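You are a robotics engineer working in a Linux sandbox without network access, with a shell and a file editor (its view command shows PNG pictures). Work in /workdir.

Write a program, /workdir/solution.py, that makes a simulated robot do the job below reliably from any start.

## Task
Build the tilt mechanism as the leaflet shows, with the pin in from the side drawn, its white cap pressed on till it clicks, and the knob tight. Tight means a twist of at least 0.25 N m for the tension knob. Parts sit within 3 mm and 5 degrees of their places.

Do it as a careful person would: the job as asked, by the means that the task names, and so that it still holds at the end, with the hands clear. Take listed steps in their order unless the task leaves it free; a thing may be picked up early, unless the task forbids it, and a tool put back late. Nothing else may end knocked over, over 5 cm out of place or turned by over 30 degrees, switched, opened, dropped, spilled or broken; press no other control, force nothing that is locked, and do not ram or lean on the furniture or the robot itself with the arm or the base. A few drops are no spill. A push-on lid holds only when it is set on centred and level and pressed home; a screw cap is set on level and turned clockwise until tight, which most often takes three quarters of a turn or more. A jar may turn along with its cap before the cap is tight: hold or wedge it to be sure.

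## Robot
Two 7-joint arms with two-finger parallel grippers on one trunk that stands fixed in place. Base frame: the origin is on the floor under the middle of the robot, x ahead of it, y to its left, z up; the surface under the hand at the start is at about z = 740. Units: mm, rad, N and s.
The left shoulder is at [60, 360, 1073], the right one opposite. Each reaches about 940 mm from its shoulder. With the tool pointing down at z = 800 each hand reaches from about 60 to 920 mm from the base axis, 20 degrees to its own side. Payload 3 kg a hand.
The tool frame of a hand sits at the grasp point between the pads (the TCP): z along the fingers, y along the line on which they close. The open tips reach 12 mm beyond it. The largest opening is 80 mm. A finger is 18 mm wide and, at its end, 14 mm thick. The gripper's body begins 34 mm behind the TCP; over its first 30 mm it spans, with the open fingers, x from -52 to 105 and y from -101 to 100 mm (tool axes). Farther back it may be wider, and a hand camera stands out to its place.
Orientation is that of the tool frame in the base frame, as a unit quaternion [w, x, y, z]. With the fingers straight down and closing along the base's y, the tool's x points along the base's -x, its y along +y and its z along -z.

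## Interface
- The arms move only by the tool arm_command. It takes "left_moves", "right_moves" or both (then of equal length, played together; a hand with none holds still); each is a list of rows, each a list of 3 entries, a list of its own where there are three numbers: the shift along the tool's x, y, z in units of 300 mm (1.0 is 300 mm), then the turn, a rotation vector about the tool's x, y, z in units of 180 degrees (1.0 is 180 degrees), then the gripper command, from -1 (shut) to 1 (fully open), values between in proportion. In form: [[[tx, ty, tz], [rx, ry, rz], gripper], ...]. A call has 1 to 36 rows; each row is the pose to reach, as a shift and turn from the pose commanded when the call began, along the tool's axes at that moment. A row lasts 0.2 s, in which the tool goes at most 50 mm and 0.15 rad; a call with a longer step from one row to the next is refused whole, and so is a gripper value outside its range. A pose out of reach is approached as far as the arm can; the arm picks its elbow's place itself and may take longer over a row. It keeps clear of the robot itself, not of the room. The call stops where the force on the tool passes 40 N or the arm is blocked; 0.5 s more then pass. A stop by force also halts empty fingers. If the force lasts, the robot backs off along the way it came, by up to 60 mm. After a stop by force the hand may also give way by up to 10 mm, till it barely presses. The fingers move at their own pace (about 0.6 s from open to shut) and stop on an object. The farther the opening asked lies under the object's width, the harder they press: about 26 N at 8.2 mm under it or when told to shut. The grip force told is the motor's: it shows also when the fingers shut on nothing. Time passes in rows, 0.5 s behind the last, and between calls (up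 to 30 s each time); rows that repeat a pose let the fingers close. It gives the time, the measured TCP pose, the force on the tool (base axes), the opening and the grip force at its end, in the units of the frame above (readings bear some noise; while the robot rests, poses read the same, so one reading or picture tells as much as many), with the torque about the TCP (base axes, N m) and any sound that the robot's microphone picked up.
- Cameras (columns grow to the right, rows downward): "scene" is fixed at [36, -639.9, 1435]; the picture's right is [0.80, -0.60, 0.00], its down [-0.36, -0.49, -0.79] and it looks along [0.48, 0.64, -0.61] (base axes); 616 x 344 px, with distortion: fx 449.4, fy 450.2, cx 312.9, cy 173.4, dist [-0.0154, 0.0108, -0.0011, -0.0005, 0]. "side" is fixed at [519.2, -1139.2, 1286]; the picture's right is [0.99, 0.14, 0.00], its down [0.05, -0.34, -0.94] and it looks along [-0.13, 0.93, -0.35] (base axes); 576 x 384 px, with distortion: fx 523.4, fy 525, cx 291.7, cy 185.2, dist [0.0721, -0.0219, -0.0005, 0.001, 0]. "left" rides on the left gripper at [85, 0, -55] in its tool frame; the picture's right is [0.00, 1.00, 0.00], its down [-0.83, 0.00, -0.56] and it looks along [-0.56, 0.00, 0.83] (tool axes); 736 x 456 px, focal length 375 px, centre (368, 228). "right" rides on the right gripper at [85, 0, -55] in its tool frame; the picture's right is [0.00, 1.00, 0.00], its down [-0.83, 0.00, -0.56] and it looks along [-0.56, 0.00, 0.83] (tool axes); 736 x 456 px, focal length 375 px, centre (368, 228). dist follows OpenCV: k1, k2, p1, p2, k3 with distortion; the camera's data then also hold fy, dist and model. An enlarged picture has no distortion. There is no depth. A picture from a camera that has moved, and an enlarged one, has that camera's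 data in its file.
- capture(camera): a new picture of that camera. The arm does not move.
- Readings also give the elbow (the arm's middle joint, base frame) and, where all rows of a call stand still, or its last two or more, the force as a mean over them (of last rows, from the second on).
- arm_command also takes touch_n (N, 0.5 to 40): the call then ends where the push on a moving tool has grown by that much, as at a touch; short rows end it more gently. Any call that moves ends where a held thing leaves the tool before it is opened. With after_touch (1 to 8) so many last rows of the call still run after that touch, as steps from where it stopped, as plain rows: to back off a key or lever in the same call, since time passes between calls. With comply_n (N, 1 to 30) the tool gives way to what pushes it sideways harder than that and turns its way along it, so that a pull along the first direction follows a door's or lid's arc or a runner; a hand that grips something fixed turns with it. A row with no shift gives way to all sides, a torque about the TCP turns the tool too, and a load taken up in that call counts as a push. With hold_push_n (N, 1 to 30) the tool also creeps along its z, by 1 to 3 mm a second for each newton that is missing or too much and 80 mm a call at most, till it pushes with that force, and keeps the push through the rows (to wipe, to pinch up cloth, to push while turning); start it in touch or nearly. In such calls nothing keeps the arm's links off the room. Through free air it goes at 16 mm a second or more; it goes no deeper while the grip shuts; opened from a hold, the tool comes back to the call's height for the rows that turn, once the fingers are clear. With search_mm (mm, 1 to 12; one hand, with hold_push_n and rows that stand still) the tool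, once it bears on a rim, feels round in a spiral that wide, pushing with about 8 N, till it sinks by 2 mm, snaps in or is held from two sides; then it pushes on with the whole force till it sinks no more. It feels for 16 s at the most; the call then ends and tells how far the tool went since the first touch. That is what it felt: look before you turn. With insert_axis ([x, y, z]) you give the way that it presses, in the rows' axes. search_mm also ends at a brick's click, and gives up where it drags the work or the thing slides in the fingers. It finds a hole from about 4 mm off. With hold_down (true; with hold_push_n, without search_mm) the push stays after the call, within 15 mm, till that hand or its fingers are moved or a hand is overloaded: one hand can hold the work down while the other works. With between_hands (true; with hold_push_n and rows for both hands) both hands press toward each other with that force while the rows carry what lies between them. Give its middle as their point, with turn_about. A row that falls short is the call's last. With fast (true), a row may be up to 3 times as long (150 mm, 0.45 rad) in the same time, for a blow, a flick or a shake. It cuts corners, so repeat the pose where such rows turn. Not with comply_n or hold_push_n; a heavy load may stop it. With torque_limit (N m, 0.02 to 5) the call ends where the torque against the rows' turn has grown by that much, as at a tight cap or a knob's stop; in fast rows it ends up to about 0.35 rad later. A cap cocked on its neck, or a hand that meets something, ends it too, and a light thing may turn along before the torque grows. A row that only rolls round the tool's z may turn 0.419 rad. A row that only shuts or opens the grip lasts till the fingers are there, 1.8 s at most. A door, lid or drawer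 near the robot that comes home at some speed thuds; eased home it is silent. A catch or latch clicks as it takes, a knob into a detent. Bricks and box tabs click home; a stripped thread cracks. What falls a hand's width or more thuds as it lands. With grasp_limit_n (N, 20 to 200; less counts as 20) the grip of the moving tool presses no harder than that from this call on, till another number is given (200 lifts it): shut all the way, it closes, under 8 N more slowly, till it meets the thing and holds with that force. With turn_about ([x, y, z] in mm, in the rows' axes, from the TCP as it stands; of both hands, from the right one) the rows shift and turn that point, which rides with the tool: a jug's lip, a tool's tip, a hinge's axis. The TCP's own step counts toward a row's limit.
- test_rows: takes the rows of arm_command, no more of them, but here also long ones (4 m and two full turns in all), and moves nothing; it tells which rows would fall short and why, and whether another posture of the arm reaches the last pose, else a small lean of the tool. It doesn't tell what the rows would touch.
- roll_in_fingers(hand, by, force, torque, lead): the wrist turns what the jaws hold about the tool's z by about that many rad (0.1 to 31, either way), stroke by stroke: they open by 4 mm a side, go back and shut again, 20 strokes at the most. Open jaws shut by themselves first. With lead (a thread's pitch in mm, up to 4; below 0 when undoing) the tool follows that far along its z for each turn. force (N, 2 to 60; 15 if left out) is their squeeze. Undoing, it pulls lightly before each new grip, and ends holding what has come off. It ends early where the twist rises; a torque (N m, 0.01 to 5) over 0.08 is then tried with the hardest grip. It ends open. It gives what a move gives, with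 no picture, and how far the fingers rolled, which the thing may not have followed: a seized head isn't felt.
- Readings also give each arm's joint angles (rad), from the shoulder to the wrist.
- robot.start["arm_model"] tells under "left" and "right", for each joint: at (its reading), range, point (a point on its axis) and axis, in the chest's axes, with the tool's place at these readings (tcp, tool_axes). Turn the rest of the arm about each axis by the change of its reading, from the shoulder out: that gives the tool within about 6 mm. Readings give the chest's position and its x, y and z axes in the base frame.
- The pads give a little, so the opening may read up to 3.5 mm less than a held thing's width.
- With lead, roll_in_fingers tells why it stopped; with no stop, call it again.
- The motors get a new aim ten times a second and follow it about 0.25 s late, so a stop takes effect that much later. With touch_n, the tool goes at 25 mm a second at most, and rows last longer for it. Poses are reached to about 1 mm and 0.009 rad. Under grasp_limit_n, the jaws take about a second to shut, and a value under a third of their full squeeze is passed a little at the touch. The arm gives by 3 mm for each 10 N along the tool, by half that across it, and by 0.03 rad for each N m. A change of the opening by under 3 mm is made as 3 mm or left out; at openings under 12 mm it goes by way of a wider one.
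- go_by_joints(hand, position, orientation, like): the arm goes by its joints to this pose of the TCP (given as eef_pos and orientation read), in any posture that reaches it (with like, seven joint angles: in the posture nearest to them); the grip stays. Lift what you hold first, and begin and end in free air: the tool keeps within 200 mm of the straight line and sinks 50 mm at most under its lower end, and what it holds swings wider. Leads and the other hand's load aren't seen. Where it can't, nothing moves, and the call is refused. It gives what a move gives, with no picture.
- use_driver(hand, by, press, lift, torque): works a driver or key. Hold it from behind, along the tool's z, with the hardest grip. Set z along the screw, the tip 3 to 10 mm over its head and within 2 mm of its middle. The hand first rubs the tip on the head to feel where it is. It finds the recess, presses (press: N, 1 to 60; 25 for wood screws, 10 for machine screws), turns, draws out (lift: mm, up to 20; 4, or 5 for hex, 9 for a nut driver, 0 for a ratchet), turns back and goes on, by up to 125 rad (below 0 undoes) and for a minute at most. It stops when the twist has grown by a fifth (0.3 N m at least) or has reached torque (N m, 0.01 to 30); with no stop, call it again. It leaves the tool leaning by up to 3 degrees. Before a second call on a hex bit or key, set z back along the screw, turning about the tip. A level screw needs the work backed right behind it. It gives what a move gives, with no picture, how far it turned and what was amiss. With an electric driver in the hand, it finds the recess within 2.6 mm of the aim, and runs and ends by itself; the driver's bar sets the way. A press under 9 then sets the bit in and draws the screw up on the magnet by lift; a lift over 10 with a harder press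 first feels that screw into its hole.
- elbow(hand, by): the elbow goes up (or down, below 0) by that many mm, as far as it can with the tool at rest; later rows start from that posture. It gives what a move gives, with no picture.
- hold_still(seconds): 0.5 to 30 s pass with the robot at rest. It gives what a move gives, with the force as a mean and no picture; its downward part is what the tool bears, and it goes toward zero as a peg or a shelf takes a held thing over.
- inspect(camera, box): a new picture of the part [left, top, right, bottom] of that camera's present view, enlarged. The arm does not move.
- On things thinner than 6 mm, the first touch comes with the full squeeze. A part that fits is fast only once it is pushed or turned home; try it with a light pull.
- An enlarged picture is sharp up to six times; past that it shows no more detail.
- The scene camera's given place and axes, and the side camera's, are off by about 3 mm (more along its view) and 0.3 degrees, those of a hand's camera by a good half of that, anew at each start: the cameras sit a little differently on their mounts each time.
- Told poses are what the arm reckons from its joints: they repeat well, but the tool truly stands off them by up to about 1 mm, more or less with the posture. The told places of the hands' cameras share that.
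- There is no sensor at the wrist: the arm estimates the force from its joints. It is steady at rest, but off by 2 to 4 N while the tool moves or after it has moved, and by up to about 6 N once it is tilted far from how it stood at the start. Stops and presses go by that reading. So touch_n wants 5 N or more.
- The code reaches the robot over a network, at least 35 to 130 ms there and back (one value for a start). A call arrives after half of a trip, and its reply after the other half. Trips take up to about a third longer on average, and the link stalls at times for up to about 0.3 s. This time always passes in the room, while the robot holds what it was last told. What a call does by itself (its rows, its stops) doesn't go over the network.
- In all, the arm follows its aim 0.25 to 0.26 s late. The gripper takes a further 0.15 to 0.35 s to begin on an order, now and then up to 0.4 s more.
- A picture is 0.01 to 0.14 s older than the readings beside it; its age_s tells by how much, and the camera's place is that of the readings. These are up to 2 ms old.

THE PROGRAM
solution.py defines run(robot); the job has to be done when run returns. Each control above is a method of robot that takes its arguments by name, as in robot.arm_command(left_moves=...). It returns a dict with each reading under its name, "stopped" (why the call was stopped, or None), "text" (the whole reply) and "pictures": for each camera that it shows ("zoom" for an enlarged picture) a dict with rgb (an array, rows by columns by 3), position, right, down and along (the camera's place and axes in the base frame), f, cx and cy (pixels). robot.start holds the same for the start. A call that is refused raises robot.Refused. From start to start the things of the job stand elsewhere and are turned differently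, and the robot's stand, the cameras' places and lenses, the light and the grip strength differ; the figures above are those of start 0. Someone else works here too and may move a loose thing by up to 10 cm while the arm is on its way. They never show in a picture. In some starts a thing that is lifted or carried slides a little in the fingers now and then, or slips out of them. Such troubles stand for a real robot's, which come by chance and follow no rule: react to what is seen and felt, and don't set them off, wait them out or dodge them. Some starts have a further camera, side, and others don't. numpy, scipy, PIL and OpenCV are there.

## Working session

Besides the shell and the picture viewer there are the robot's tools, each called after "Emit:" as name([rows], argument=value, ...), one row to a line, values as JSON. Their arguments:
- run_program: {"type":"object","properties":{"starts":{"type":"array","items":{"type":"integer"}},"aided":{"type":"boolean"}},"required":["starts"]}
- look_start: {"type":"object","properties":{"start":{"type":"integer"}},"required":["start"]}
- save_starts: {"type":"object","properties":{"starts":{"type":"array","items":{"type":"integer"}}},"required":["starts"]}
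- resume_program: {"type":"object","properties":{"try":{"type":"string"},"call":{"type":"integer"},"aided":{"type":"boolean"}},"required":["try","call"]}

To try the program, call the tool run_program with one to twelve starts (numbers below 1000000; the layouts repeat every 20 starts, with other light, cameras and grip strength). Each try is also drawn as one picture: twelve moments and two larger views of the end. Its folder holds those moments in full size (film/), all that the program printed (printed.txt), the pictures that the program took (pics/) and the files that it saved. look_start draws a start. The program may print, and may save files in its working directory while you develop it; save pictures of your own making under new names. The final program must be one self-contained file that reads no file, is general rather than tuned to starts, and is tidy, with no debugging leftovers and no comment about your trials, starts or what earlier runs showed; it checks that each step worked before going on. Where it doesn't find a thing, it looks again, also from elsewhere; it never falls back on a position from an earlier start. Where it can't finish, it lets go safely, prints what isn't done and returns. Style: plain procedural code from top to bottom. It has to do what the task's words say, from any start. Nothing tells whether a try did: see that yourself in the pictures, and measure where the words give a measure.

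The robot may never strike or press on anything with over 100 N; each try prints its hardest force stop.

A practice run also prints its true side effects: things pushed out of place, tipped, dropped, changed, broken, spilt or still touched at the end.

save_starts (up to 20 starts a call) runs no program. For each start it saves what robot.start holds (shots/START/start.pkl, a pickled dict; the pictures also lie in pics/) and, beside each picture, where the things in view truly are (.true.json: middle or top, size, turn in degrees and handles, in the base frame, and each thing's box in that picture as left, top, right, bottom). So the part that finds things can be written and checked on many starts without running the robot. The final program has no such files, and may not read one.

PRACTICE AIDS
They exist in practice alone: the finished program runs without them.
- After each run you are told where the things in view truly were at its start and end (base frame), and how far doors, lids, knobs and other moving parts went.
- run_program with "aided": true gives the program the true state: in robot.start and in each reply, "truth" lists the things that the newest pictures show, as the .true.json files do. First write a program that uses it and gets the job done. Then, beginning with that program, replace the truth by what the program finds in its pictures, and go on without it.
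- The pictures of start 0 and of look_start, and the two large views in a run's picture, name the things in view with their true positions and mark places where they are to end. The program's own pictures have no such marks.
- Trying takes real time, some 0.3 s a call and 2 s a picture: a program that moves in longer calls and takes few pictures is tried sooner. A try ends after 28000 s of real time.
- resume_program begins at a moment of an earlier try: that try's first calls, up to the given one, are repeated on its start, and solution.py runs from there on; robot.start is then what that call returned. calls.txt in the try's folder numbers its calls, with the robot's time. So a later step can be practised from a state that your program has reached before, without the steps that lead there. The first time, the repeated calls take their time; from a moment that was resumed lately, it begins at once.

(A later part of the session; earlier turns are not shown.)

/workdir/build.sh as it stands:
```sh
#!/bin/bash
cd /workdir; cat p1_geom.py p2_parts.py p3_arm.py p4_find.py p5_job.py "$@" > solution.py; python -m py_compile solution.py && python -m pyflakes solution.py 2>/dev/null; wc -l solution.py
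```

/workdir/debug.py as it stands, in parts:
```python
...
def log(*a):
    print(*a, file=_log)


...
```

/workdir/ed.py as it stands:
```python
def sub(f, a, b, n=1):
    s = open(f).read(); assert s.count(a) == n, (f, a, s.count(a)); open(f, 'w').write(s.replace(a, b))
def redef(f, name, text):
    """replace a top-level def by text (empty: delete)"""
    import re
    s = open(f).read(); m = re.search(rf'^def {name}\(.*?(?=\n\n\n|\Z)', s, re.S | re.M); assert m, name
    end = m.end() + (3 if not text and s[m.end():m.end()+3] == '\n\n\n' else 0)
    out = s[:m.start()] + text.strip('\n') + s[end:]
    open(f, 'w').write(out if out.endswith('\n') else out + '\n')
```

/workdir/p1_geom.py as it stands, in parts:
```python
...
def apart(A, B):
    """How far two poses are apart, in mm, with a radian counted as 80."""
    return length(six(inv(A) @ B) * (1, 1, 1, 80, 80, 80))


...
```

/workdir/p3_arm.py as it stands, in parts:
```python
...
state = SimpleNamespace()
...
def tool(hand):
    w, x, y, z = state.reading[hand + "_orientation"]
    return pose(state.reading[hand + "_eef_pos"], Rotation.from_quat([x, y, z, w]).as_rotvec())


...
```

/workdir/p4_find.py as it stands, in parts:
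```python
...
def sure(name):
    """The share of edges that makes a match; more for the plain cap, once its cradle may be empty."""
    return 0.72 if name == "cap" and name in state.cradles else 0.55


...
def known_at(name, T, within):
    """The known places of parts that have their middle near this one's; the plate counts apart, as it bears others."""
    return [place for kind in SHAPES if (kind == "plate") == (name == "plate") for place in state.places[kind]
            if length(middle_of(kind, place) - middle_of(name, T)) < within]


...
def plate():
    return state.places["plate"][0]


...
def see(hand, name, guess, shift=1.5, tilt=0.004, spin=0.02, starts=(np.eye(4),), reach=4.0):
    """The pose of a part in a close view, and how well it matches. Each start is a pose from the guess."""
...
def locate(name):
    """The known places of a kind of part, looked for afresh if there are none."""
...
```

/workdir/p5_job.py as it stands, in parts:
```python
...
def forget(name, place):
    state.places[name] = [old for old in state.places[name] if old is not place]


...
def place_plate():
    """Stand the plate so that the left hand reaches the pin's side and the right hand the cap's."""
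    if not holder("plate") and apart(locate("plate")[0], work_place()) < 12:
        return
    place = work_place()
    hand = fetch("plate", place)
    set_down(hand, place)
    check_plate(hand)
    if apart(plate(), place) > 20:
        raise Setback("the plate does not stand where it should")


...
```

```bash
cd /workdir && cat p2_parts.py p3_arm.py; cat debug.py inject.py stress.py; cat mkresume.sh; ls -d */ | tail -30
```

```text
# ---------------------------------------------------------------- the parts and the hand

ACROSS = pose(turn=(PI / 2, 0, 0))              # a section drawn in x and z, extruded toward -y
LENGTHWISE = flat(0, 0, 0, PI / 2) @ ACROSS     # a section drawn in y and z, extruded toward x
ALONG = pose(turn=(0, PI / 2, 0))               # a turned body whose axis is x
TABLE, MAT = 740.0, 3.0
BOLT_X, BOLT_TOP, PEGS_X, PIVOT_Z, CHEEK_Y = 50.0, 96.0, (79.0, -66.0), 28.0, 30.0


def plate_shape():
    ear = np.array([(95, 40), (100, 68), (68, 72), (50, 40)], float)
    outline = rounded(np.r_[ear, ear[::-1] * (-1, 1), -ear, ear[::-1] * (1, -1)], 9.8)
    slots = [circle(4, 0.5) * (1.38, 1) + (x, y) for x in (-83, 83) for y in (-57, 57)]
    cheek = [(-56, 3.9), (56, 3.9), (56, 17.8), (20.1, 43.8), (-20.1, 43.8), (-56, 17.8)]
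    bore = [circle(4.75, 0.3) + (0, PIVOT_Z)]
    posts = [lathe([(0, 3.9), (4, 3.9), (4, top - 1), (3, top), (0, top)], flat(x, 0, 0))
             for x, top in ((PEGS_X[0], 12.9), (PEGS_X[1], 12.9), (BOLT_X, BOLT_TOP))]
    return [prism(outline, 0, 3.9, gap=3, holes=slots), prism(cheek, 26.5, CHEEK_Y, ACROSS, holes=bore),
            prism(cheek, -CHEEK_Y, -26.5, ACROSS, holes=bore), *posts]


def knob_shape():
    a = np.linspace(0, 2 * PI, 120, endpoint=False)
    star = (24.3 + 2.67 * np.cos(6 * a))[:, None] * np.c_[np.cos(a), np.sin(a)]
    return [prism(star, 11, 25, gap=1.5, scales=(0.968, 1)), prism(star, 25, 28, gap=1.5, scales=(1, 0.888)),
            lathe([(0, 0), (12.05, 0), (13.08, 11), (0, 11)])]


def finger_shape():
    """The finger on the tool's +y side, with its pad's face in y = 0."""
    face = [(-8.6, -5.4), (8.6, -5.4), (8.6, 9.5), (6.3, 11.8), (-6.3, 11.8), (-8.6, 9.5)]
    shank = [(8.4, -5.4), (14.4, -5.4), (25.4, -21.9), (25.4, -34), (16.9, -34), (16.9, -21.9)]
    return [prism(face, -9.5, 0, ACROSS, gap=1), prism(face, -14.4, -9.5, ACROSS, gap=1),
            prism(shank, -9.75, 9.75, LENGTHWISE, gap=1)]


FINGER = finger_shape()
SHAPES = {
    "plate": plate_shape(),
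    "stop": [lathe([(4.6, 0), (12, 0), (12, 10), (5.6, 10), (4.6, 8.95)], gap=1)],
    "housing": [prism(rectangle(-80, 92, -25.5, 25.5), 0, 27.5, holes=[circle(4.6, 0.3) + (BOLT_X, 0)]),
                prism(circle(4.8, 0.3) + (0, 14), -25.5, 25.5, ACROSS, gap=1.5),
                lathe([(13.8, 27.5), (19.85, 27.5), (18, 60), (13.8, 60)], flat(-45, 0, 0))],
    "pin": [lathe([(0, -14), (8, -14), (9, -13), (9, 0), (0, 0)], ALONG, gap=1),
            lathe([(0, 0), (4, 0), (4, 70.8), (2.8, 72), (0, 72)], ALONG, gap=1)],
    "cap": [lathe([(0, -17), (7.8, -17), (9, -15.8), (9, 0), (5.75, 0), (4.3, -1.45), (4.3, -11), (0, -11)], ALONG,
                  gap=1)],
    "cup": [lathe([(4.5, 0), (20, 0), (20, 11), (17.95, 11), (16.75, 9.8), (16.75, 3), (4.5, 3)])],
    "spring": [coil(13.45, 2.45, (0, 0.8, 4.7, 5.5), (2.5, 4.6, 35.4, 37.5))],
    "cover": [lathe([(21.4, 0), (24.4, 0), (21.9, 27), (4.5, 27), (4.5, 25), (5.5, 24), (17.7, 24)])],
    "knob": knob_shape(),
}
FORK = [(-8, -19.5), (8, -19.5), (8, 1), (4.5, 1), (4.5, -4), (-4.5, -4), (-4.5, 1), (-8, 1)]
CRADLES = {     # each a board with posts, in the frame of the part that lies on it
    "pin": [prism(rectangle(-24, 86, -20, 20), -30, -19.5), *(prism(FORK, x, x + 6, LENGTHWISE) for x in (5, 50))],
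    "cap": [prism(rectangle(-28.5, 11.5, -24, 24), -29, -18.5), prism(rectangle(-15, -2, -13, 13), -18.5, -5)],
}
MAT_SHAPE = [prism(rectangle(-130, 130, -110, 110), 0, MAT)]
BOUNDS = {name: np.percentile(cloud(shape, np.eye(4)), (0, 100), axis=0).T for name, shape in SHAPES.items()}
MIDDLES = {name: bounds.mean(1) for name, bounds in BOUNDS.items()}

# Colours as log(red / green), log(blue / green) and log(brightness), against the bare table.
COLOURS = dict(table=(0, 0, 0), dark=(0.02, 0.06, -0.7), red=(0.77, -0.25, -0.3), blue=(-0.09, 0.17, -0.35),
               gold=(0.23, -0.7, -0.15), wood=(0.25, -0.33, -0.2), green=(-0.1, -0.1, -0.05), white=(0.04, -0.04, 0.5))


def looks(colour, outline, heights, yaws=1, middle=(0, 0, 0), alike=(0,), least=1.15):
    """How a thing shows from above: an outline of one colour between two heights, to be tried at so many yaws;
    where that outline's middle is in the thing's frame; the turns that leave it much the same; the least score."""
    return SimpleNamespace(colour=colour, outline=np.array(outline, float), heights=heights, yaws=yaws, least=least,
                           middle=pose(middle), alike=[pose(middle, (0, 0, a)) @ inv(pose(middle)) for a in alike])


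LOOKS = {   # the pin and the cap are told by their wooden cradles
    "mat": looks("green", MAT_SHAPE[0]["section"], [MAT], 36, least=0.8),
    "plate": looks("dark", SHAPES["plate"][0]["section"], [MAT + 2], 45, alike=(0, PI)),
    "stop": looks("red", circle(12), [0, 10]),
    "housing": looks("blue", rectangle(-86, 86, -25.5, 25.5), [0, 27], 45, (6, 0, 0), (0, PI)),
    "pin": looks("wood", rectangle(-57, 57, -20, 20), [0, 11], 36, (32, 0, -30), (0, PI), 1.0),
    "cap": looks("wood", rectangle(-20, 20, -24, 24), [0, 11], 18, (-8.5, 0, -29), np.arange(4) * PI / 2, 0.95),
    "cup": looks("gold", circle(20), [0, 11]),
    "spring": looks("gold", circle(16), [2, 38], alike=np.arange(8) * PI / 4),
    "cover": looks("dark", circle(23), [0, 27]),
    "knob": looks("dark", circle(24), [12, 27], alike=np.arange(3) * PI / 9),
}
UPSIDE_DOWN = {name: [pose(2 * MIDDLES[name], (PI, 0, 0)) @ T for T in LOOKS[name].alike]
               for name in ("cup", "cover", "knob")}
ROUND = ("stop", "cup", "spring", "cover", "knob")
PIN_SLOPE, COVER_SLOPE = 0.07, 0.09      # how their axes slope when they lie on the ground
PITCHES = {     # how far a part that has fallen may lie tipped about its y
    "plate": [0], "pin": [-0.3, PIN_SLOPE, 0.4], "cap": [-PI / 2, 0, PI / 2], "stop": np.arange(3) * PI / 4,
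    "spring": np.arange(3) * PI / 4, **dict.fromkeys(UPSIDE_DOWN, np.arange(5) * PI / 4)}
HUBS = dict(MIDDLES, pin=(-7, 0, 0), housing=(-45, 0, 47))      # the middle of what is gripped


def handling(width, force, folds, grips, entry=0.0, drop=0.0):
    """How a part is held: its width, the squeeze, its symmetry about the upright, and tool poses in its frame,
    the best first; how far from its seat it first meets the others, and how far above the seat it is let go."""
    return SimpleNamespace(width=width, force=force, grips=grips, entry=entry, drop=drop,
                           folds=[flat(0, 0, 0, 2 * PI * k / folds) for k in range(folds)])


def leaning(height, tilts=(0, -0.15, -0.3)):
    return [down((0, 0, height), 0, tilt) for tilt in tilts]


PARTS = {
    "plate": handling(60, 200, 1, [down((0, 0, 33), 0, -0.3), down((3, 0, 33), PI), down((-15, 0, 33))]),
    "stop": handling(24, 20, 24, leaning(15, (0, 0.18, -0.15, -0.3)), 9),
    "housing": handling(37, 200, 1, [down((-45, 0, 54), yaw) for yaw in (-PI / 2, PI / 2)], 82),
    "pin": handling(18, 20, 1, [down((-14, 0, 4), 0, -0.33)], 72),
    "cap": handling(18, 20, 1, [down((-14.5, 0, 8.5), 0, -0.33)], 11.5),
    "cup": handling(40, 20, 24, leaning(15), 54.5, 9),
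    "spring": handling(32, 20, 24, leaning(34), 51.5),
    "cover": handling(45, 20, 24, leaning(22), 35.3),
    "knob": handling(46, 20, 6, leaning(24), 2),
}
# Where a part can be taken, however it lies: a point, its width there, and whether the jaws close on its ends.
LENGTHS = dict(cap=17, stop=10, spring=40, knob=28)
HOLDS = {name: [(HUBS[name], part.width, False)] for name, part in PARTS.items()}
HOLDS.update({name: HOLDS[name] + [(HUBS[name], width, True)] for name, width in LENGTHS.items()})
HOLDS["pin"] += [((x, 0, 0), 8, False) for x in range(14, 63, 12)]
SEATS = {   # in the plate's frame, whose x points to the bolt's end
    "stops": [flat(x, 0, 4) for x in PEGS_X],
    "housing": flat(0, 0, 14),
    "pin": flat(0, CHEEK_Y, PIVOT_Z - 0.3, -PI / 2),
    "cap": flat(0, -CHEEK_Y - 0.5, PIVOT_Z - 0.7, PI / 2),
    "cup": flat(BOLT_X, 0, 41.5),
    "spring": flat(BOLT_X, 0, 44.5),
    "cover": flat(BOLT_X, 0, 60.7),
    "knob": flat(BOLT_X, 0, 94.6),
}
KNOB_HOME_Z, THREAD_PITCH = 87.7, 1.25
SURELY_TIGHT = 0.6      # N m: the 0.25 that is asked for, and room for the error of the reading


def hand_boxes(shut, wide):
    """Boxes (x, y and z ranges, in the tool's frame) round the hand, with the jaws between these openings."""
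    a, b = shut / 2, wide / 2
    finger = np.array([(-8.6, 8.6, a, b + 14.4, -6, 12), (-10, 10, a + 8, b + 20, -14, -6),
                       (-10, 10, a + 11, b + 25.5, -34, -14)])
    body = [(-18, 18, -100, 100, -70, -34), (-27, 27, -100, 100, -100, -70), (-52, -28, -16, 16, -80, -44),
            (72, 108, -13, 13, -81, -49), (29, 84, -13, 13, -94, -74), (-55, 55, -55, 55, -260, -94)]
    return np.r_[finger, finger[:, [0, 1, 3, 2, 4, 5]] * (1, 1, -1, -1, 1, 1), body]


# ---------------------------------------------------------------- moving and looking

SHOULDER = {"left": np.array([60.0, 360, 1073]), "right": np.array([60.0, -360, 1073])}
SIDE = {"left": 1, "right": -1}
OTHER = {"left": "right", "right": "left"}
state = SimpleNamespace()


class Setback(Exception):
    """A step did not work and may be tried again."""


def call(control, **arguments):
    try:
        reply = getattr(state.robot, control)(**arguments)
    except state.robot.Refused as why:
        raise Setback(f"{control} was refused: {why}")
    state.reading = {**state.reading, **reply}
    state.clicked |= bool(re.search("heard.*(snap|click)", reply["text"]))
    return reply


def tool(hand):
    w, x, y, z = state.reading[hand + "_orientation"]
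    return pose(state.reading[hand + "_eef_pos"], Rotation.from_quat([x, y, z, w]).as_rotvec())


def opening(hand):
    return state.reading[hand + "_opening"]


def wrist_turn(hand, T):
    """The yaw at the middle of the wrist's range for a tool pose, and the pose's yaw from there."""
    x, y, _ = T[:3, 3] - 207 * T[:3, 2] - SHOULDER[hand]
    middle = np.arctan2(y, x) - SIDE[hand] * PI / 4
    return middle, wrap(np.arctan2(-T[0, 1], T[1, 1]) - middle)


def wrist(hand, T):
    """The middle of the wrist at a tool pose, and the height of its underside."""
    out = unit(apply(inv(T), SHOULDER[hand]) * (1, 1, 0))
    middle, axle = apply(T, 88 * out - (0, 0, 207)), T[:3, :3] @ np.cross(out, (0, 0, 1))
    return middle, middle[2] - 55 - 100 * abs(axle[2])


def posture(hand, goal):
    """The joint angles for a tool pose with the elbow upright, or None where the arm has none."""
    arm = {key: np.array(value, float) for key, value in state.reading["arm_model"][hand].items()}
    middle, turn = wrist_turn(hand, goal)
    q = np.array([-SIDE[hand] * middle - PI / 4, 0.3, 0, 2.0, 0, 0.8, SIDE[hand] * turn - PI / 4])
    for _ in range(12):
        T, axes, points = pose(state.reading["chest position"]), [], []
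        for point, axis, angle in zip(arm["point"], arm["axis"], q - arm["at"]):
            axes.append(T[:3, :3] @ axis)
            points.append(apply(T, point))
            T = T @ pose(point, axis * angle) @ pose(-point)
        at, R = apply(T, arm["tcp"]), T[:3, :3] @ arm["tool_axes"].T
        miss = np.r_[goal[:3, 3] - at, 200 * np.cross(R.T, goal[:3, :3].T).sum(0)]
        if length(miss) < 1:
            spare = np.minimum(q - arm["range"][:, 0], arm["range"][:, 1] - q)
            return q if (spare > (0.12, 0.12, 0.12, 0.03, 0.12, 0.12, 0.12)).all() else None
        slope = np.c_[np.cross(axes, at - np.array(points)), 400 * np.array(axes)] * (np.arange(7) != 2)[:, None]
        q += np.clip(np.linalg.solve(slope @ slope.T + np.eye(7), slope @ miss), -0.5, 0.5)
    return None


def way(hand, start, goal, step=40.0):
    """Poses from start to goal, on a straight line and round the way that the wrist can turn."""
    a, b = (sum(wrist_turn(hand, T)) for T in (start, goal))
    lean = flat(0, 0, 0, -a) @ start
    bend = six(inv(lean) @ flat(0, 0, 0, -b) @ goal)[3:]
    shift = goal[:3, 3] - start[:3, 3]
    count = int(max(length(shift) / step, np.hypot(b - a, length(bend)) / min(0.13, step / 150))) + 1
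    poses = []
    for t in np.arange(1, count + 1) / count:
        T = flat(0, 0, 0, a + t * (b - a)) @ lean @ pose(turn=t * bend)
        T[:3, 3] = start[:3, 3] + t * shift
        poses.append(T)
    return poses


def commanded(hand):
    """The pose that rows count from: the last aim, blended with the reading unless the arm fell short."""
    off = 0.4 * six(inv(state.aim[hand]) @ tool(hand))
    return state.aim[hand] @ pose(off[:3], off[3:]) if apart(state.aim[hand], tool(hand)) < 2.5 else tool(hand)


def row(hand, step):
    """The row for a step, which is a pose in the tool's frame."""
    return [list(six(step)[:3] / 300), list(six(step)[3:] / PI), state.jaws[hand] / 40 - 1]


def follow(ways, **options):
    """Take one hand or both through their lists of poses. Tells why the move was cut short, or None."""
    count = max(map(len, ways.values()))
    for first in range(0, count, 14):
        rows = {}
        for hand, poses in ways.items():
            start, poses = commanded(hand), (poses + poses[-1:] * count)[first:min(first + 14, count)]
            if (length(six(inv(start) @ poses[0]).reshape(2, 3)) > (49, 0.148)).any():
                return "out of reach"
            rows[hand + "_moves"], state.aim[hand] = [row(hand, inv(start) @ T) for T in poses], poses[-1]
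        stopped = call("arm_command", **rows, **options)["stopped"]
        for hand in ways:
            check_hold(hand)
        if stopped:
            return stopped
    return None


def move(goals, step=40.0, **options):
    """Move one hand or both straight to their goals. Tells why the move was cut short, or None."""
    return follow({hand: way(hand, commanded(hand), goal, step) for hand, goal in goals.items()}, **options)


def go(hand, goal, within=3.0, step=40.0, **options):
    """Move through free air, and correct until the tool is within so many mm of the goal."""
    for _ in range(4):
        stopped = move({hand: goal}, step, **options)
        if stopped:
            raise Setback(f"the {hand} hand was stopped: {stopped}")
        if apart(tool(hand), goal) < within:
            return
    if apart(tool(hand), goal) > within + 3:
        raise Setback(f"the {hand} hand falls short")


def creep(hand, goal, within=3.0):
    """Go slowly, stopping at a touch."""
    go(hand, goal, within, 20, touch_n=12)


def set_jaws(hand, width, force=200):
    state.jaws[hand] = float(np.clip(width, 0, 80))
    call("arm_command", grasp_limit_n=force, **{hand + "_moves": [row(hand, np.eye(4))] * 2})


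def check_hold(hand):
    """Notice that a part has left the fingers."""
    held, told = state.held.get(hand), "left the tool" in str(state.reading["stopped"])
    if held and (told or opening(hand) < max(held.width - 8, held.width / 2)):
        state.slipped[held.name] = hand, tool(hand) @ state.held.pop(hand).pose
        raise Setback(f"the {held.name} has slipped out of the fingers")


def fingers(width):
    """Both fingers, in the tool's frame."""
    return placed(FINGER, flat(0, width / 2, 0)) + placed(FINGER, flat(0, -width / 2, 0, PI))


def in_hand(hand):
    """The shape and pose of a hand's fingers, and of what they hold."""
    held = [state.held[hand]] if hand in state.held else []
    return [(fingers(opening(hand)), tool(hand))] + [(SHAPES[part.name], tool(hand) @ part.pose) for part in held]


def calibrate(hand):
    """Find where a hand's camera truly sits, from where it shows the hand's own fingers."""
    view = make_view(call("capture", camera=hand)["pictures"][hand])
    T, share, _ = fit([view], fingers(opening(hand)), tool(hand), [2.5, 1.5, 2.5, 0.002, 0.001, 0.002], reach=6)
    if share > state.cameras[hand].share:
        state.cameras[hand] = SimpleNamespace(
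            share=share, mount=inv(tool(hand)) @ view["T"], shift=-six(inv(tool(hand)) @ T)[:3], f=view["f"],
            centre=view["centre"], size=view["size"])


def camera_view(hand):
    """The geometry of the view that a hand's camera has now."""
    return dict(vars(state.cameras[hand]), back=inv(tool(hand) @ state.cameras[hand].mount))


def look(hand, points=None):
    """A view from a hand's camera: the whole of it, or enlarged to the part that shows the points."""
    camera = state.cameras[hand]
    if points is None:
        picture = call("capture", camera=hand)["pictures"][hand]
    else:
        uv = np.clip(project(camera_view(hand), points), 0, camera.size)
        size = camera.size * np.clip((np.ptp(uv, axis=0) / camera.size).max(), 1 / 6, 1)
        low = np.clip((uv.min(0) + uv.max(0) - size) / 2, 0, camera.size - size)
        picture = call("inspect", camera=hand, box=[int(v) for v in np.r_[low, low + size]])["pictures"]["zoom"]
    view = make_view(picture, tool(hand)[:3, :3] @ camera.shift)
    view["hand"] = in_hand(hand)
    return view


# ================= development only
_fit, _call, _see, _attempt, _plan, _count = fit, call, see, attempt, plan_pick, [0, 0]
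np.set_printoptions(precision=2, suppress=True, linewidth=200)
_log = open("log.txt", "w", buffering=1)
_last = {}


def log(*a):
    print(*a, file=_log)


def fit(views, shape, guess, slack, others=(), reach=4.0):
    T, share, n = _fit(views, shape, guess, slack, others, reach)
    _last.setdefault("fits", []).append((round(float(share), 2), n))
    if len(shape) == 1 and shape[0] is SHAPES["pin"][0]:
        _last["head"] = " head %.2f/%d" % _last["fits"].pop()
    _last.update(view=views[0], others=others)
    return T, share, n


def see(hand, name, guess, *a, **k):
    _last["fits"], _last["head"] = [], ""
    T, share = _see(hand, name, guess, *a, **k)
    _count[0] += 1
    rel = six(inv(plate()) @ T) * (1, 1, 1, 57.3, 57.3, 57.3) if state.places["plate"] and name != "plate" and length((T - plate())[:2, 3]) < 130 else ""
    log(f"   see {_count[0]:03d} {hand[0]} {name} {share:.2f}", " ".join("%.2f/%d" % f for f in sorted(_last["fits"])[::-1][:3]) if len(_last["fits"]) > 1 else "", "up %s" % T[2, :3] if T[2, 2] < 0.99 else "", "at", T[:3, 3], "yaw %.1f" % np.degrees(yaw_of(T)),
        "moved", six(inv(guess) @ T) * (1, 1, 1, 57.3, 57.3, 57.3), rel, _last["head"])
    view = _last["view"]
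    im = (255 * (view["soft"] / 255) ** 0.7).astype(np.uint8).copy()
    for u, v in project(view, apply(T, visible_edges(view, shape_of(hand, name), T, _last["others"])[:, :3])):
        cv2.circle(im, (int(u * 8), int(v * 8)), 8, (255, 0, 255), -1, cv2.LINE_AA, 3)
    im = im[::-1, ::-1, ::-1].copy()
    cv2.putText(im, f"{_count[0]:03d} {name} {share:.2f}", (5, 20), 0, 0.7, (0, 255, 255), 2)
    cv2.imwrite(f"fit_{_count[0]:03d}.jpg", im)
    return T, share


def call(control, **arguments):
    _count[1] += 1
    r = _call(control, **arguments)
    if control not in ("capture", "inspect", "test_rows"):
        extra = [l for l in r["text"].split("\n") if not l.startswith(("left_", "right_", "chest", "time_s", "truth", "left joints", "right joints"))]
        for h in [h for h in SIDE if h + "_moves" in arguments or arguments.get("hand") == h or control == "hold_still" and h == getattr(state, "turning_hand", "")]:
            T = tool(h)
            log(f"      [{_count[1]} t={r['time_s']:.0f}] {h[0]} {len(arguments[h + '_moves']) if h + '_moves' in arguments else control}", T[:3, 3].round(1), "yaw %.0f" % np.degrees(np.arctan2(-T[0, 1], T[1, 1])), "F", np.array(r[h + "_force"]),
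                "Mz", r[h + "_torque"][2], "o", r[h + "_opening"], "g", r[h + "_finger_force"], "q", np.array(r[h + "_joint angles"])[[0, 1, 2, 6]], "Ey", round(r[h + "_elbow"][1]),
                {k: v for k, v in arguments.items() if not k.endswith("moves") and k not in ("position", "orientation", "like", "seconds", "hand")} or "", " | ".join(extra)[:300])
    return r


def plan_pick(name, *a):
    p = _plan(name, *a)
    G = p.place @ p.grip
    log("  plan", name, p.hand, "ready" if p.ready else "RELAY", "cost %.2f" % p.cost, p.place[:3, 3], "up", p.place[2, :3], "gap %.1f" % clearance(G, grasp_boxes(p.width, 4), obstacles(but=p.place)), "w", p.width, np.array(p.point), "tilt %.2f" % np.arcsin(G[2, 0]), "last", p.last_tilt)
    return p


def attempt(what, step, *arguments):
    import pickle
    log("=====", what, "after call", _count[1])
    pickle.dump({k: v for k, v in vars(state).items() if k != "robot"}, open(f"state_{_count[1]}.pkl", "wb"))

    def logged(*a):
        try:
            step(*a)
        except Setback as why:
            log("!!!!! SETBACK", why)
            raise
        except Exception:
            import traceback
            log("!!!!! FAULT", traceback.format_exc())
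            print("FAULT", traceback.format_exc()[-300:])
            raise SystemExit
            raise
    return _attempt(what, logged, *arguments)


# ================= development only: practice drops.  /workdir/inject.txt: one line per run, "name:phase[:share] ... [stop=N]"
import fcntl, inspect
with open("/workdir/inject.txt", "r+") as _f:
    fcntl.flock(_f, fcntl.LOCK_EX)
    _lines = _f.read().strip().split("\n")
    _f.seek(0); _f.truncate(); _f.write("\n".join(_lines[1:]) + "\n")
_todo = [w.split(":") for w in _lines[0].split() if ":" in w]
print("INJECT", _lines[0])
for w in _lines[0].split():
    if w.startswith("stop="):
        STEPS[:] = STEPS[:int(w[5:])]
    if w == "noturn":
        def straddle_knob(hand):
            raise SystemExit
_follow = follow


def follow(ways, **options):
    names = [f.function for f in inspect.stack()[1:6]]
    phase = ("lift" if "rise" in names else "mid" if names[0] == "travel" else
             "hover" if "creep" in names else "low" if names[0] == "move" and names[1] in ("lower_onto", "slide_in") else "")
    for hand, poses in ways.items():
        job = next((j for j in _todo if hand in state.held and j[0] == state.held[hand].name and j[1] == phase), None)
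        if job and "clear_hands" not in names and not ("go_round" in names and "lastleg" in _lines[0]):
            _todo.remove(job)
            log("##### INJECT", job)
            k = max(1, int(len(poses) * float((job + [0.5])[2])))
            held = state.held.pop(hand)
            if k > 1:
                _follow({hand: poses[:k - 1]}, **options)
            if len(job) > 3:
                back = tool(hand)
                move({hand: shifted(back @ pose(turn=(0, -float(job[3]), 0)), (0, 0, 25))})
                set_jaws(hand, opening(hand) + 20)
                move({hand: shifted(tool(hand), (0, 0, 40))})
                move({hand: shifted(back, (0, 0, 60))})
            else:
                state.jaws[hand] = min(80, opening(hand) + 8)
                _follow({hand: (poses[k - 1:] + poses[-1:] * 3)[:3]}, **options)
            state.slipped[held.name] = hand, tool(hand) @ held.pose
            raise Setback(f"the {held.name} was dropped for practice")
    return _follow(ways, **options)


_moved = {int(w[6:].split(",")[0]): [float(v) for v in w.split(",")[1:]] for w in _lines[0].split() if w.startswith("moved=")}
_attempt5 = attempt


def attempt(what, step, *a):
    k = next((i for i, s in enumerate(STEPS) if s[0] == what), None)
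    if k in _moved:
        log("##### PRETEND MOVED", _moved[k])
        state.places["plate"] = [shifted(plate(), (*_moved[k], 0))]
    return _attempt5(what, step, *a)


# ================= development only: repeated drops, "name*count[*maxshare]"
_left = {w.split("*")[0]: [int(w.split("*")[1]), float((w.split("*") + [1])[2]), float((w.split("*") + [0, 0])[3])] for w in _lines[0].split() if "*" in w}
_src, _open, _fetch, _attempt2 = {}, {}, fetch, attempt
_rng = np.random.default_rng()


def fetch(name, target, grips=None, hands=SIDE):
    hand = _fetch(name, target, grips, hands)
    if name in _open:
        log("##### RECOVERED", name, "in %.0f s" % (state.reading["time_s"] - _open.pop(name)))
    if name in _left and _left[name][0] and not any(j[0] == name for j in _todo):
        _left[name][0] -= 1
        held = state.held[hand]
        if name in _src:
            src = _src[name]
            back = src @ inv(held.pose) if name in CRADLES else shifted(tool(hand), (src - tool(hand) @ held.pose)[:3, 3])
            back = shifted(back, (0, 0, 20))
            if posture(hand, back) is not None and length(wrist(hand, back)[0] - SHOULDER[hand]) < 700 and length((back - rest_pose(OTHER[hand]))[:2, 3]) > 230:
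                approach(hand, back)
        _src.setdefault(name, held.source)
        _todo.append([name, "mid", round(_rng.uniform(_left[name][2], _left[name][1]), 2)])
        _open[name] = state.reading["time_s"]
    return hand


_call3 = call


def call(control, **arguments):
    if _open and state.reading["time_s"] - min(_open.values()) > 420:
        log("##### GAVE UP")
        raise SystemExit
    return _call3(control, **arguments)


def attempt(what, step, *a):
    while True:
        dropped = []

        def guarded(*a):
            try:
                step(*a)
            except Setback as why:
                if "practice" not in str(why):
                    raise
                dropped.append(1)
                clear_hands()
        ok = _attempt2(what, guarded, *a)
        if ok and not dropped:
            for name in list(_open):
                log("##### RECOVERED", name, "in %.0f s (seated)" % (state.reading["time_s"] - _open.pop(name)))
        if not (ok and dropped):
            return ok
#!/bin/bash
# usage: mkresume.sh RUNDIR CALL FIRST_STEP [LAST_STEP]  -> builds a solution.py for resume_program
cd /workdir
cat > resume.py <<F


def begin(robot):
    import pickle
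    vars(state).update(pickle.load(open("/workdir/runs/$1/state_$2.pkl", "rb")), robot=robot)
    state.reading = {**state.reading, **robot.start}
    _count[1] = $2
    STEPS[:] = STEPS[$3:${4:-None}]
F
./build.sh debug.py resume.py
__pycache__/
bak/
bak2/
bak3/
bak4/
bak5/
bak6/
pics/
runs/
shots/
start0/
```

```bash
cd /workdir && ls runs | grep -E '^05' ; grep -nE "see [0-9]+ l pin|SETBACK|#####" runs/050_start451/log.txt | cut -c1-230 | head -50
```

```text
050_start440
050_start447
050_start451
050_start452
050_start455
050_start459
8:   see 003 l pin 0.81 0.83/320 0.56/308  at [444.95 381.78 768.49] yaw -90.1 moved [ 64.78   2.05  -1.51  -0.21  -0.   179.96]   head 0.66/135
134:##### PRETEND MOVED [20.0, -15.0]
138:   see 043 l pin 0.86 0.86/308 0.37/303  at [445.11 381.18 770.03] yaw -90.0 moved [0.6  0.16 1.55 0.   0.02 0.1 ]   head 0.90/162
142:   see 044 l pin 0.81   at [445.01 381.38 770.57] yaw -90.0 moved [-0.2  -0.1   0.53 -0.   -0.   -0.04]   head 0.86/161
154:!!!!! SETBACK the plate is not where it was
170:   see 052 l pin 0.77   at [490.27 154.97 773.9 ] yaw -90.8 moved [-2.   -0.28  1.31  0.   -0.15 -0.5 ] [  0.51 115.29  30.1   -0.07  -0.28 -90.58] 
176:   see 055 l pin 0.74   at [490.6  155.18 774.26] yaw -90.9 moved [-0.51  0.28  0.08 -0.    0.01 -0.31] [  0.66 117.43  30.41  -0.11  -0.13 -90.66] 
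182:   see 058 l pin 0.75   at [490.71 155.14 774.72] yaw -90.7 moved [ 0.14  0.4   0.39 -0.   -0.16  0.13] [  0.39 119.75  30.75   0.14  -0.38 -90.48] 
188:   see 061 l pin 0.75   at [490.42 155.47 774.92] yaw -90.5 moved [-0.22 -0.28  0.    0.   -0.05  0.3 ] [  0.01 121.97  31.08   0.12  -0.42 -90.21] 
194:   see 064 l pin 0.74   at [490.93 155.45 775.12] yaw -90.6 moved [ 0.02  0.14  0.04  0.   -0.   -0.01] [  0.37 121.9   31.16   0.26  -0.32 -90.41] 
203:   see 067 l pin 0.74   at [490.93 155.36 775.72] yaw -90.5 moved [ 0.08  0.02 -0.45 -0.    0.7   0.11] [  0.24 123.73  31.97   0.29   0.36 -90.3 ] 
207:   see 069 l pin 0.73   at [491.46 145.81 772.05] yaw -90.5 moved [-0.06 -0.06  0.57 -0.   -0.3   0.04] [  0.72 114.4   28.11  -0.32  -0.01 -90.28] 
213:!!!!! SETBACK the pin does not slide to its place
217:   see 072 l pin 0.72   at [491.7  146.88 772.09] yaw -91.0 moved [-0.68  0.13  0.03 -0.   -1.39 -0.49] [  0.83 117.6   28.3   -1.41  -1.22 -90.76] 
223:   see 075 l pin 0.69   at [492.28 147.34 771.83] yaw -91.1 moved [-0.34 -0.14  0.21 -0.   -0.74 -0.22] [  0.9  119.81  28.13  -1.75  -1.53 -90.78] 
225:!!!!! SETBACK the left hand was stopped: stopped in row 1 (left hand): the force on the tool changed by as much as was asked; the commanded pose now lies on the row's line, as far along as the tool got
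233:   see 078 l pin 0.70   at [491.83 140.84 774.06] yaw -90.8 moved [-0.64 -0.05  0.11 -0.    0.18 -0.17] [  0.23 114.06  30.05  -0.39  -0.16 -90.38] 
239:   see 081 l pin 0.66   at [492.05 141.8  774.3 ] yaw -90.8 moved [-0.47  0.12  0.14 -0.   -0.08 -0.01] [  0.13 117.07  30.33  -0.45  -0.22 -90.3 ] 
248:   see 084 l pin 0.69   at [491.78 141.79 773.86] yaw -90.2 moved [-0.18 -0.06  0.1  -0.   -0.89  0.65] [ -0.57 119.65  30.03  -1.01  -0.66 -89.84] 
254:   see 087 l pin 0.72   at [491.   141.94 773.41] yaw -89.6 moved [-0.45  0.52  0.26 -0.   -0.52  0.63] [ -1.47 122.85  29.48  -1.29  -1.18 -89.25] 
260:   see 090 l pin 0.65   at [491.11 142.13 773.55] yaw -89.3 moved [-0.39 -0.05  0.01  0.   -0.7   0.48] [ -1.76 126.02  29.5   -1.56  -1.37 -89.  ] 
264:   see 092 l pin 0.56   at [492.35 129.48 771.2 ] yaw -91.0 moved [ 0.49 -0.53 -0.08 -0.    0.39 -0.73] [ -0.18 113.32  27.32   0.13   0.52 -90.63] 
265:   see 093 l pin 0.92 0.92/115 0.92/115 0.92/115 up [-0.24 -0.01  0.97] at [492.31 127.45 767.39] yaw -90.8 moved [ 2.52 -0.53 -3.89 -0.09 14.   -0.49] [ -0.2  111.29  23.51  10.74  11.29 -89.93] 
266:   see 094 l pin 0.94  up [-0.24 -0.01  0.97] at [492.22 127.42 767.37] yaw -91.2 moved [ 0.03 -0.09 -0.02 -0.    0.05 -0.4 ] [ -0.29 111.26  23.49  10.75  11.38 -90.32] 
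270:   see 096 l pin 0.95   at [492.43 130.32 771.59] yaw -90.4 moved [-0.02 -0.24 -0.19  0.   -0.2  -0.36] [ -0.12 114.14  27.81  -0.08  -0.07 -90.06] 
291:   see 104 l pin 0.94   at [492.4   44.63 771.02] yaw -89.8 moved [ 0.02  0.54 -0.54  0.    0.24  0.12] [  0.54  29.98  27.16   0.19   0.19 -89.88]  head 0.94/161
292:##### PRETEND MOVED [-25.0, 15.0]
353:##### PRETEND MOVED [28.0, 10.0]
375:!!!!! SETBACK the plate is not where it was
395:##### PRETEND MOVED [-20.0, -22.0]
415:!!!!! SETBACK the plate is not where it was
429:##### PRETEND MOVED [10.0, -32.0]
446:!!!!! SETBACK the plate is not where it was
459:##### PRETEND MOVED [25.0, -15.0]
478:!!!!! SETBACK the plate is not where it was
```

```bash
cd /workdir && cat > t43.py <<'E'
import glob,re,sys
import numpy as np
out=[]
for d in sorted(glob.glob('runs/*')):
    try: L=open(d+'/log.txt').read().split('\n')
    except: continue
    if int(d[5:8])<30: continue
    on=False; sh=[]
    for l in L:
        if l.startswith('===== '): on='the pin' in l
        m=re.match(r'\s+see \d+ l pin (\S+) (.*)',l)
        if on and m and 'head' not in l:
            sh.append(float(m.group(1)))
    if sh: out.append((d[5:],sh))
first=np.array([s[0] for d,s in out]); print(len(out), np.percentile(first,[0,5,10,25,50,75,100]))
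for d,s in out:
    if min(s)<0.86: print(d,s[:14])
E
python t43.py | cut -c1-150
```

```text
105 [0.64  0.742 0.794 0.86  0.89  0.93  0.99 ]
030_start304 [0.84, 0.24, 0.9, 0.92, 0.91]
030_start305 [0.84, 0.88, 0.93, 0.9]
030_start308 [0.83, 0.85, 0.9, 0.91, 0.91]
030_start311 [0.81, 0.88, 0.91, 0.93, 0.93]
031_start41 [0.86, 0.88, 0.95, 0.23, 0.29, 0.2, 0.9, 0.9, 0.71, 0.83, 0.92, 0.93, 0.92]
031_start45 [0.88, 0.87, 0.77, 0.88, 0.89, 0.94, 0.95, 0.97, 0.91]
032_start313 [0.89, 0.44, 0.86, 0.87, 0.96, 0.9]
032_start314 [0.88, 0.61, 0.87, 0.72, 0.87, 0.36, 0.88, 0.96, 0.91]
032_start317 [0.8, 0.89, 0.95, 0.93]
032_start322 [0.84, 0.92, 0.99, 0.88]
032_start326 [0.83, 0.4, 0.85, 0.88, 0.93]
033_start342 [0.86, 0.87, 0.93, 0.85]
033_start348 [0.79, 0.85, 0.86, 0.91]
033_start355 [0.89, 0.92, 0.51, 0.72, 0.75, 0.94, 0.91, 0.32, 0.51, 0.51, 0.53, 0.51, 0.56, 0.5]
033_start359 [0.88, 0.88, 0.3, 0.48, 0.47, 0.33]
034_start342 [0.89, 0.89, 0.23, 0.3, 0.23, 0.64, 0.72, 0.74, 0.7, 0.86, 0.32, 0.66, 0.92, 0.9]
034_start343 [0.89, 0.88, 0.16, 0.64, 0.62, 0.63, 0.86, 0.78, 0.82, 0.85, 0.43, 0.54, 0.55, 0.3]
034_start346 [0.93, 0.91, 0.21, 0.74, 0.72, 0.79, 0.76, 0.24, 0.57, 0.9, 0.89, 0.89, 0.25, 0.91]
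034_start348 [0.83, 0.86, 0.14, 0.73, 0.73, 0.65, 0.62, 0.46, 0.68, 0.22, 0.48, 0.8, 0.83, 0.8]
034_start355 [0.9, 0.9, 0.22, 0.8, 0.83, 0.63, 0.85, 0.23, 0.75, 0.8, 0.76, 0.62, 0.86, 0.21]
034_start359 [0.89, 0.89, 0.2, 0.61, 0.56, 0.34, 0.28, 0.37, 0.22, 0.49, 0.53, 0.3, 0.22, 0.67]
035_start342 [0.86, 0.89, 0.23, 0.61, 0.88, 0.89, 0.62, 0.45, 0.85, 0.2, 0.69, 0.97, 0.95, 0.76]
035_start343 [0.88, 0.89, 0.16, 0.64, 0.75, 0.63, 0.68, 0.27, 0.75, 0.15, 0.7, 0.83, 0.72, 0.82]
035_start346 [0.95, 0.91, 0.18, 0.8, 0.78, 0.2, 0.65, 0.67, 0.67, 0.15, 0.37, 0.56, 0.22, 0.63]
035_start348 [0.84, 0.84, 0.22, 0.5, 0.79, 0.8, 0.79, 0.18, 0.5, 0.65, 0.62, 0.45, 0.24, 0.49]
035_start355 [0.89, 0.91, 0.18, 0.3, 0.64, 0.57, 0.51, 0.4, 0.56, 0.21, 0.49, 0.51, 0.54, 0.43]
035_start359 [0.9, 0.9, 0.49, 0.73, 0.86, 0.47, 0.48, 0.47, 0.56, 0.78, 0.81, 0.89, 0.39, 0.91]
036_start342 [0.82, 0.71, 0.74, 0.93, 0.9, 0.96]
036_start343 [0.87, 0.8, 0.84, 0.51, 0.56, 0.57, 0.87, 0.87]
036_start346 [0.75, 0.92, 0.94]
036_start348 [0.64, 0.65, 0.64, 0.91]
036_start355 [0.76, 0.9, 0.89, 0.98]
036_start360 [0.74, 0.84, 0.83, 0.93]
038_start370 [0.82, 0.91]
043_start348 [0.86, 0.81]
047_start435 [0.68, 0.96]
049_start451 [0.85, 0.87, 0.9, 0.93]
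049_start455 [0.69]
050_start440 [0.71, 0.77, 0.75, 0.75, 0.74, 0.74, 0.71, 0.7, 0.75, 0.77, 0.77, 0.79, 0.73, 0.73]
050_start447 [0.75, 0.97, 0.92]
050_start451 [0.77, 0.74, 0.75, 0.75, 0.74, 0.74, 0.73, 0.72, 0.69, 0.7, 0.66, 0.69, 0.72, 0.65]
050_start455 [0.7, 0.89, 0.92, 0.96, 0.93, 0.92, 0.93, 0.95, 0.92, 0.95, 0.95, 0.95, 0.98, 0.97]
```

```bash
cd /workdir && python - <<'E'
from ed import sub
sub('p4_find.py','''    held = state.held[hand]
    guess = tool(hand) @ held.pose
    T, share = see(hand, held.name, guess, tilt=0.03)
    if share < sure(held.name) + 0.1 or apart(T, guess) > 4:
''','''    held = state.held[hand]
    guess = tool(hand) @ held.pose
    T, share = see(hand, held.name, guess, tilt=0.03)
    doubt = 0.3 if held.name == "pin" else 0.1      # a pin that has tipped hides its shaft behind its head
    if share - doubt < sure(held.name) or apart(T, guess) > 4:
''')
sub('p5_job.py','''    locate("plate")
    hand, last = state.slipped.pop(name, (None, None))
''','''    locate("plate")
    for kind, old in state.built:      # while the plate was lost, a part on it may have been taken for a loose one
        for place in known_at(kind, plate() @ old, 8):
            forget(kind, place)
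    hand, last = state.slipped.pop(name, (None, None))
''')
E
awk 'length>120' p?_*.py; cat > inject.txt <<'E'
moved=3,-25,15 moved=5,20,-15 stop=7
moved=3,-25,15 moved=5,20,-15 stop=7
moved=3,20,-20 moved=5,20,-15 stop=7
moved=3,25,10 moved=5,-15,-15 stop=7
E
./build.sh debug.py inject.py stress.py; grep INJECT runs/050_*/printed.txt
```

```text
1995 solution.py
runs/050_start440/printed.txt:INJECT moved=2,-60,-30 moved=3,-40,30 moved=4,40,-50 moved=5,-30,-30 stop=7
runs/050_start447/printed.txt:INJECT moved=2,-50,20 moved=3,60,-30 moved=4,-20,70 moved=5,30,30 stop=7
runs/050_start451/printed.txt:INJECT moved=5,20,-15 moved=6,-25,15 moved=7,28,10 moved=8,-20,-22 moved=9,10,-32 moved=10,25,-15 noturn
runs/050_start452/printed.txt:INJECT plate*2 moved=4,-40,0 housing*2*0.9*0.5 stop=5
runs/050_start455/printed.txt:INJECT moved=5,20,-15 moved=6,15,15 moved=7,-18,10 moved=8,20,-12 moved=9,10,22 moved=10,-15,-15 noturn
runs/050_start459/printed.txt:INJECT plate*2 moved=4,30,-20 housing*2*1*0.6 stop=5
```

Emit:
run_program(starts=[440,451,455,447], aided=true)

```text
start 440: the program ran to its end; ended at 368 s after 291 calls; force stops 1, the hardest at 40 N; side effects: none; picture: runs/051_start440/film.png
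truly, at the start (base frame, mm): seat plate middle [492.0, 1.0, 791.0], turned -99.0 degrees; rubber stop middle [307.0, -68.0, 745.0], turned 96.0 degrees; rubber stop middle [265.0, 106.0, 745.0], turned 160.0 degrees; rocker housing middle [405.0, 204.0, 770.0], turned 107.0 degrees; pivot pin middle [444.0, 352.0, 770.0], turned 0.0 degrees; spring cup middle [405.0, -213.0, 745.0], turned 73.0 degrees; tilt spring middle [482.0, -213.0, 760.0], turned 103.0 degrees; spring cover middle [559.0, -184.0, 753.0], turned -147.0 degrees; pin cap middle [357.0, -140.0, 769.0], turned 180.0 degrees; tension knob middle [453.0, -303.0, 754.0], turned 151.0 degrees; leaflet middle [733.0, 52.0, 873.0], turned -90.0 degrees; folding rule middle [845.0, 460.0, 757.0], turned -80.0 degrees
truly, at the end (base frame, mm): seat plate middle [488.0, 39.0, 791.0], turned -90.0 degrees; rubber stop middle [567.0, 40.0, 752.0], turned 21.0 degrees; rocker housing middle [495.0, 39.0, 787.0], turned -90.0 degrees; pivot pin middle [489.0, 40.0, 770.0], turned 0.0 degrees; spring cup middle [405.0, -213.0, 745.0], turned 73.0 degrees; tilt spring middle [482.0, -213.0, 760.0], turned 103.0 degrees; spring cover middle [559.0, -184.0, 753.0], turned -147.0 degrees; pin cap middle [489.0, 0.0, 770.0], turned -180.0 degrees; tension knob middle [453.0, -303.0, 754.0], turned 151.0 degrees; masking tape middle [825.0, -390.0, 752.0], turned -90.0 degrees; folding rule middle [845.0, 460.0, 757.0], turned -80.0 degrees
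INJECT moved=3,25,10 moved=5,-15,-15 stop=7
the second rubber stop: the right hand was stopped: stopped in row 2 (right hand): the force on the tool passed its limit at 40 N (the readings are from after the stop); the commanded pose is now the measured one
the second rubber stop: the plate is not where it was
the pin: the plate is not where it was
The tilt mechanism is built.

start 451: the program ran to its end; ended at 311 s after 260 calls; force stops 0; side effects: none; picture: runs/051_start451/film.png
truly, at the start (base frame, mm): seat plate middle [470.0, 71.0, 791.0], turned 173.0 degrees; rubber stop middle [392.0, 242.0, 745.0], turned -30.0 degrees; rubber stop middle [580.0, 250.0, 745.0], turned 60.0 degrees; rocker housing middle [521.0, 332.0, 770.0], turned 179.0 degrees; pivot pin middle [444.0, 352.0, 770.0], turned 0.0 degrees; spring cup middle [491.0, -358.0, 745.0], turned -104.0 degrees; tilt spring middle [663.0, -323.0, 760.0], turned -157.0 degrees; spring cover middle [330.0, -59.0, 753.0], turned 133.0 degrees; pin cap middle [357.0, -140.0, 769.0], turned 180.0 degrees; tension knob middle [485.0, -206.0, 754.0], turned -140.0 degrees; leaflet middle [739.0, 57.0, 873.0], turned -88.0 degrees; masking tape middle [825.0, -390.0, 752.0], turned -90.0 degrees
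truly, at the end (base frame, mm): seat plate middle [490.0, 33.0, 791.0], turned -90.0 degrees; rubber stop middle [424.0, 34.0, 752.0], turned -60.0 degrees; rubber stop middle [568.0, 33.0, 752.0], turned 90.0 degrees; rocker housing middle [496.0, 33.0, 787.0], turned -90.0 degrees; pivot pin middle [489.0, 34.0, 770.0], turned 0.0 degrees; spring cup middle [491.0, -358.0, 745.0], turned -104.0 degrees; tilt spring middle [663.0, -323.0, 760.0], turned -157.0 degrees; spring cover middle [330.0, -59.0, 753.0], turned 133.0 degrees; pin cap middle [489.0, -6.0, 770.0], turned -180.0 degrees; tension knob middle [485.0, -206.0, 754.0], turned -140.0 degrees; masking tape middle [825.0, -390.0, 752.0], turned -90.0 degrees; folding rule middle [845.0, 460.0, 757.0], turned -80.0 degrees
INJECT moved=3,-25,15 moved=5,20,-15 stop=7
the pin: the plate is not where it was
The tilt mechanism is built.

start 455: the program ran to its end; ended at 276 s after 250 calls; force stops 0; side effects: none; picture: runs/051_start455/film.png
truly, at the start (base frame, mm): seat plate middle [609.0, -100.0, 790.0], turned -89.0 degrees; rubber stop middle [481.0, 329.0, 745.0], turned 54.0 degrees; rubber stop middle [711.0, 336.0, 745.0], turned -24.0 degrees; rocker housing middle [433.0, 207.0, 770.0], turned -24.0 degrees; pivot pin middle [545.0, 352.0, 770.0], turned 0.0 degrees; spring cup middle [428.0, -301.0, 745.0], turned 161.0 degrees; tilt spring middle [396.0, -156.0, 760.0], turned -42.0 degrees; spring cover middle [680.0, -251.0, 753.0], turned 26.0 degrees; pin cap middle [457.0, -140.0, 769.0], turned 180.0 degrees; tension knob middle [506.0, -296.0, 754.0], turned 176.0 degrees; leaflet middle [875.0, 73.0, 873.0], turned -103.0 degrees
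truly, at the end (base frame, mm): seat plate middle [592.0, 39.0, 791.0], turned -90.0 degrees; rubber stop middle [670.0, 38.0, 752.0], turned 22.0 degrees; rubber stop middle [526.0, 39.0, 752.0], turned -57.0 degrees; rocker housing middle [598.0, 39.0, 787.0], turned -90.0 degrees; pivot pin middle [592.0, 40.0, 770.0], turned 0.0 degrees; spring cup middle [428.0, -301.0, 745.0], turned 161.0 degrees; tilt spring middle [396.0, -156.0, 760.0], turned -42.0 degrees; spring cover middle [680.0, -251.0, 753.0], turned 26.0 degrees; pin cap middle [592.0, -1.0, 770.0], turned -180.0 degrees; tension knob middle [506.0, -296.0, 754.0], turned 176.0 degrees
INJECT moved=3,20,-20 moved=5,20,-15 stop=7
the second rubber stop: the plate is not where it was
the pin: the plate is not where it was
The tilt mechanism is built.

start 447: the program ran to its end; ended at 304 s after 248 calls; force stops 0; side effects: none; picture: runs/051_start447/film.png
truly, at the start (base frame, mm): seat plate middle [707.0, 149.0, 791.0], turned 75.0 degrees; rubber stop middle [704.0, 441.0, 745.0], turned -51.0 degrees; rubber stop middle [487.0, 124.0, 745.0], turned -116.0 degrees; rocker housing middle [543.0, 406.0, 770.0], turned 32.0 degrees; pivot pin middle [644.0, 452.0, 770.0], turned 0.0 degrees; spring cup middle [630.0, -291.0, 745.0], turned -117.0 degrees; tilt spring middle [568.0, -117.0, 760.0], turned -108.0 degrees; spring cover middle [774.0, -59.0, 753.0], turned -67.0 degrees; pin cap middle [557.0, -40.0, 769.0], turned 180.0 degrees; tension knob middle [677.0, -128.0, 754.0], turned 69.0 degrees
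truly, at the end (base frame, mm): seat plate middle [626.0, 80.0, 791.0], turned -90.0 degrees; rubber stop middle [560.0, 80.0, 752.0], turned -94.0 degrees; rubber stop middle [705.0, 80.0, 752.0], turned -54.0 degrees; rocker housing middle [632.0, 80.0, 787.0], turned -90.0 degrees; pivot pin middle [626.0, 81.0, 770.0], turned 0.0 degrees; spring cup middle [630.0, -291.0, 745.0], turned -117.0 degrees; tilt spring middle [568.0, -117.0, 760.0], turned -108.0 degrees; spring cover middle [774.0, -59.0, 753.0], turned -67.0 degrees; pin cap middle [626.0, 40.0, 770.0], turned 180.0 degrees; tension knob middle [677.0, -128.0, 754.0], turned 69.0 degrees
INJECT moved=3,-25,15 moved=5,20,-15 stop=7
the second rubber stop: the plate is not where it was
the pin: the plate is not where it was
The tilt mechanism is built.
```

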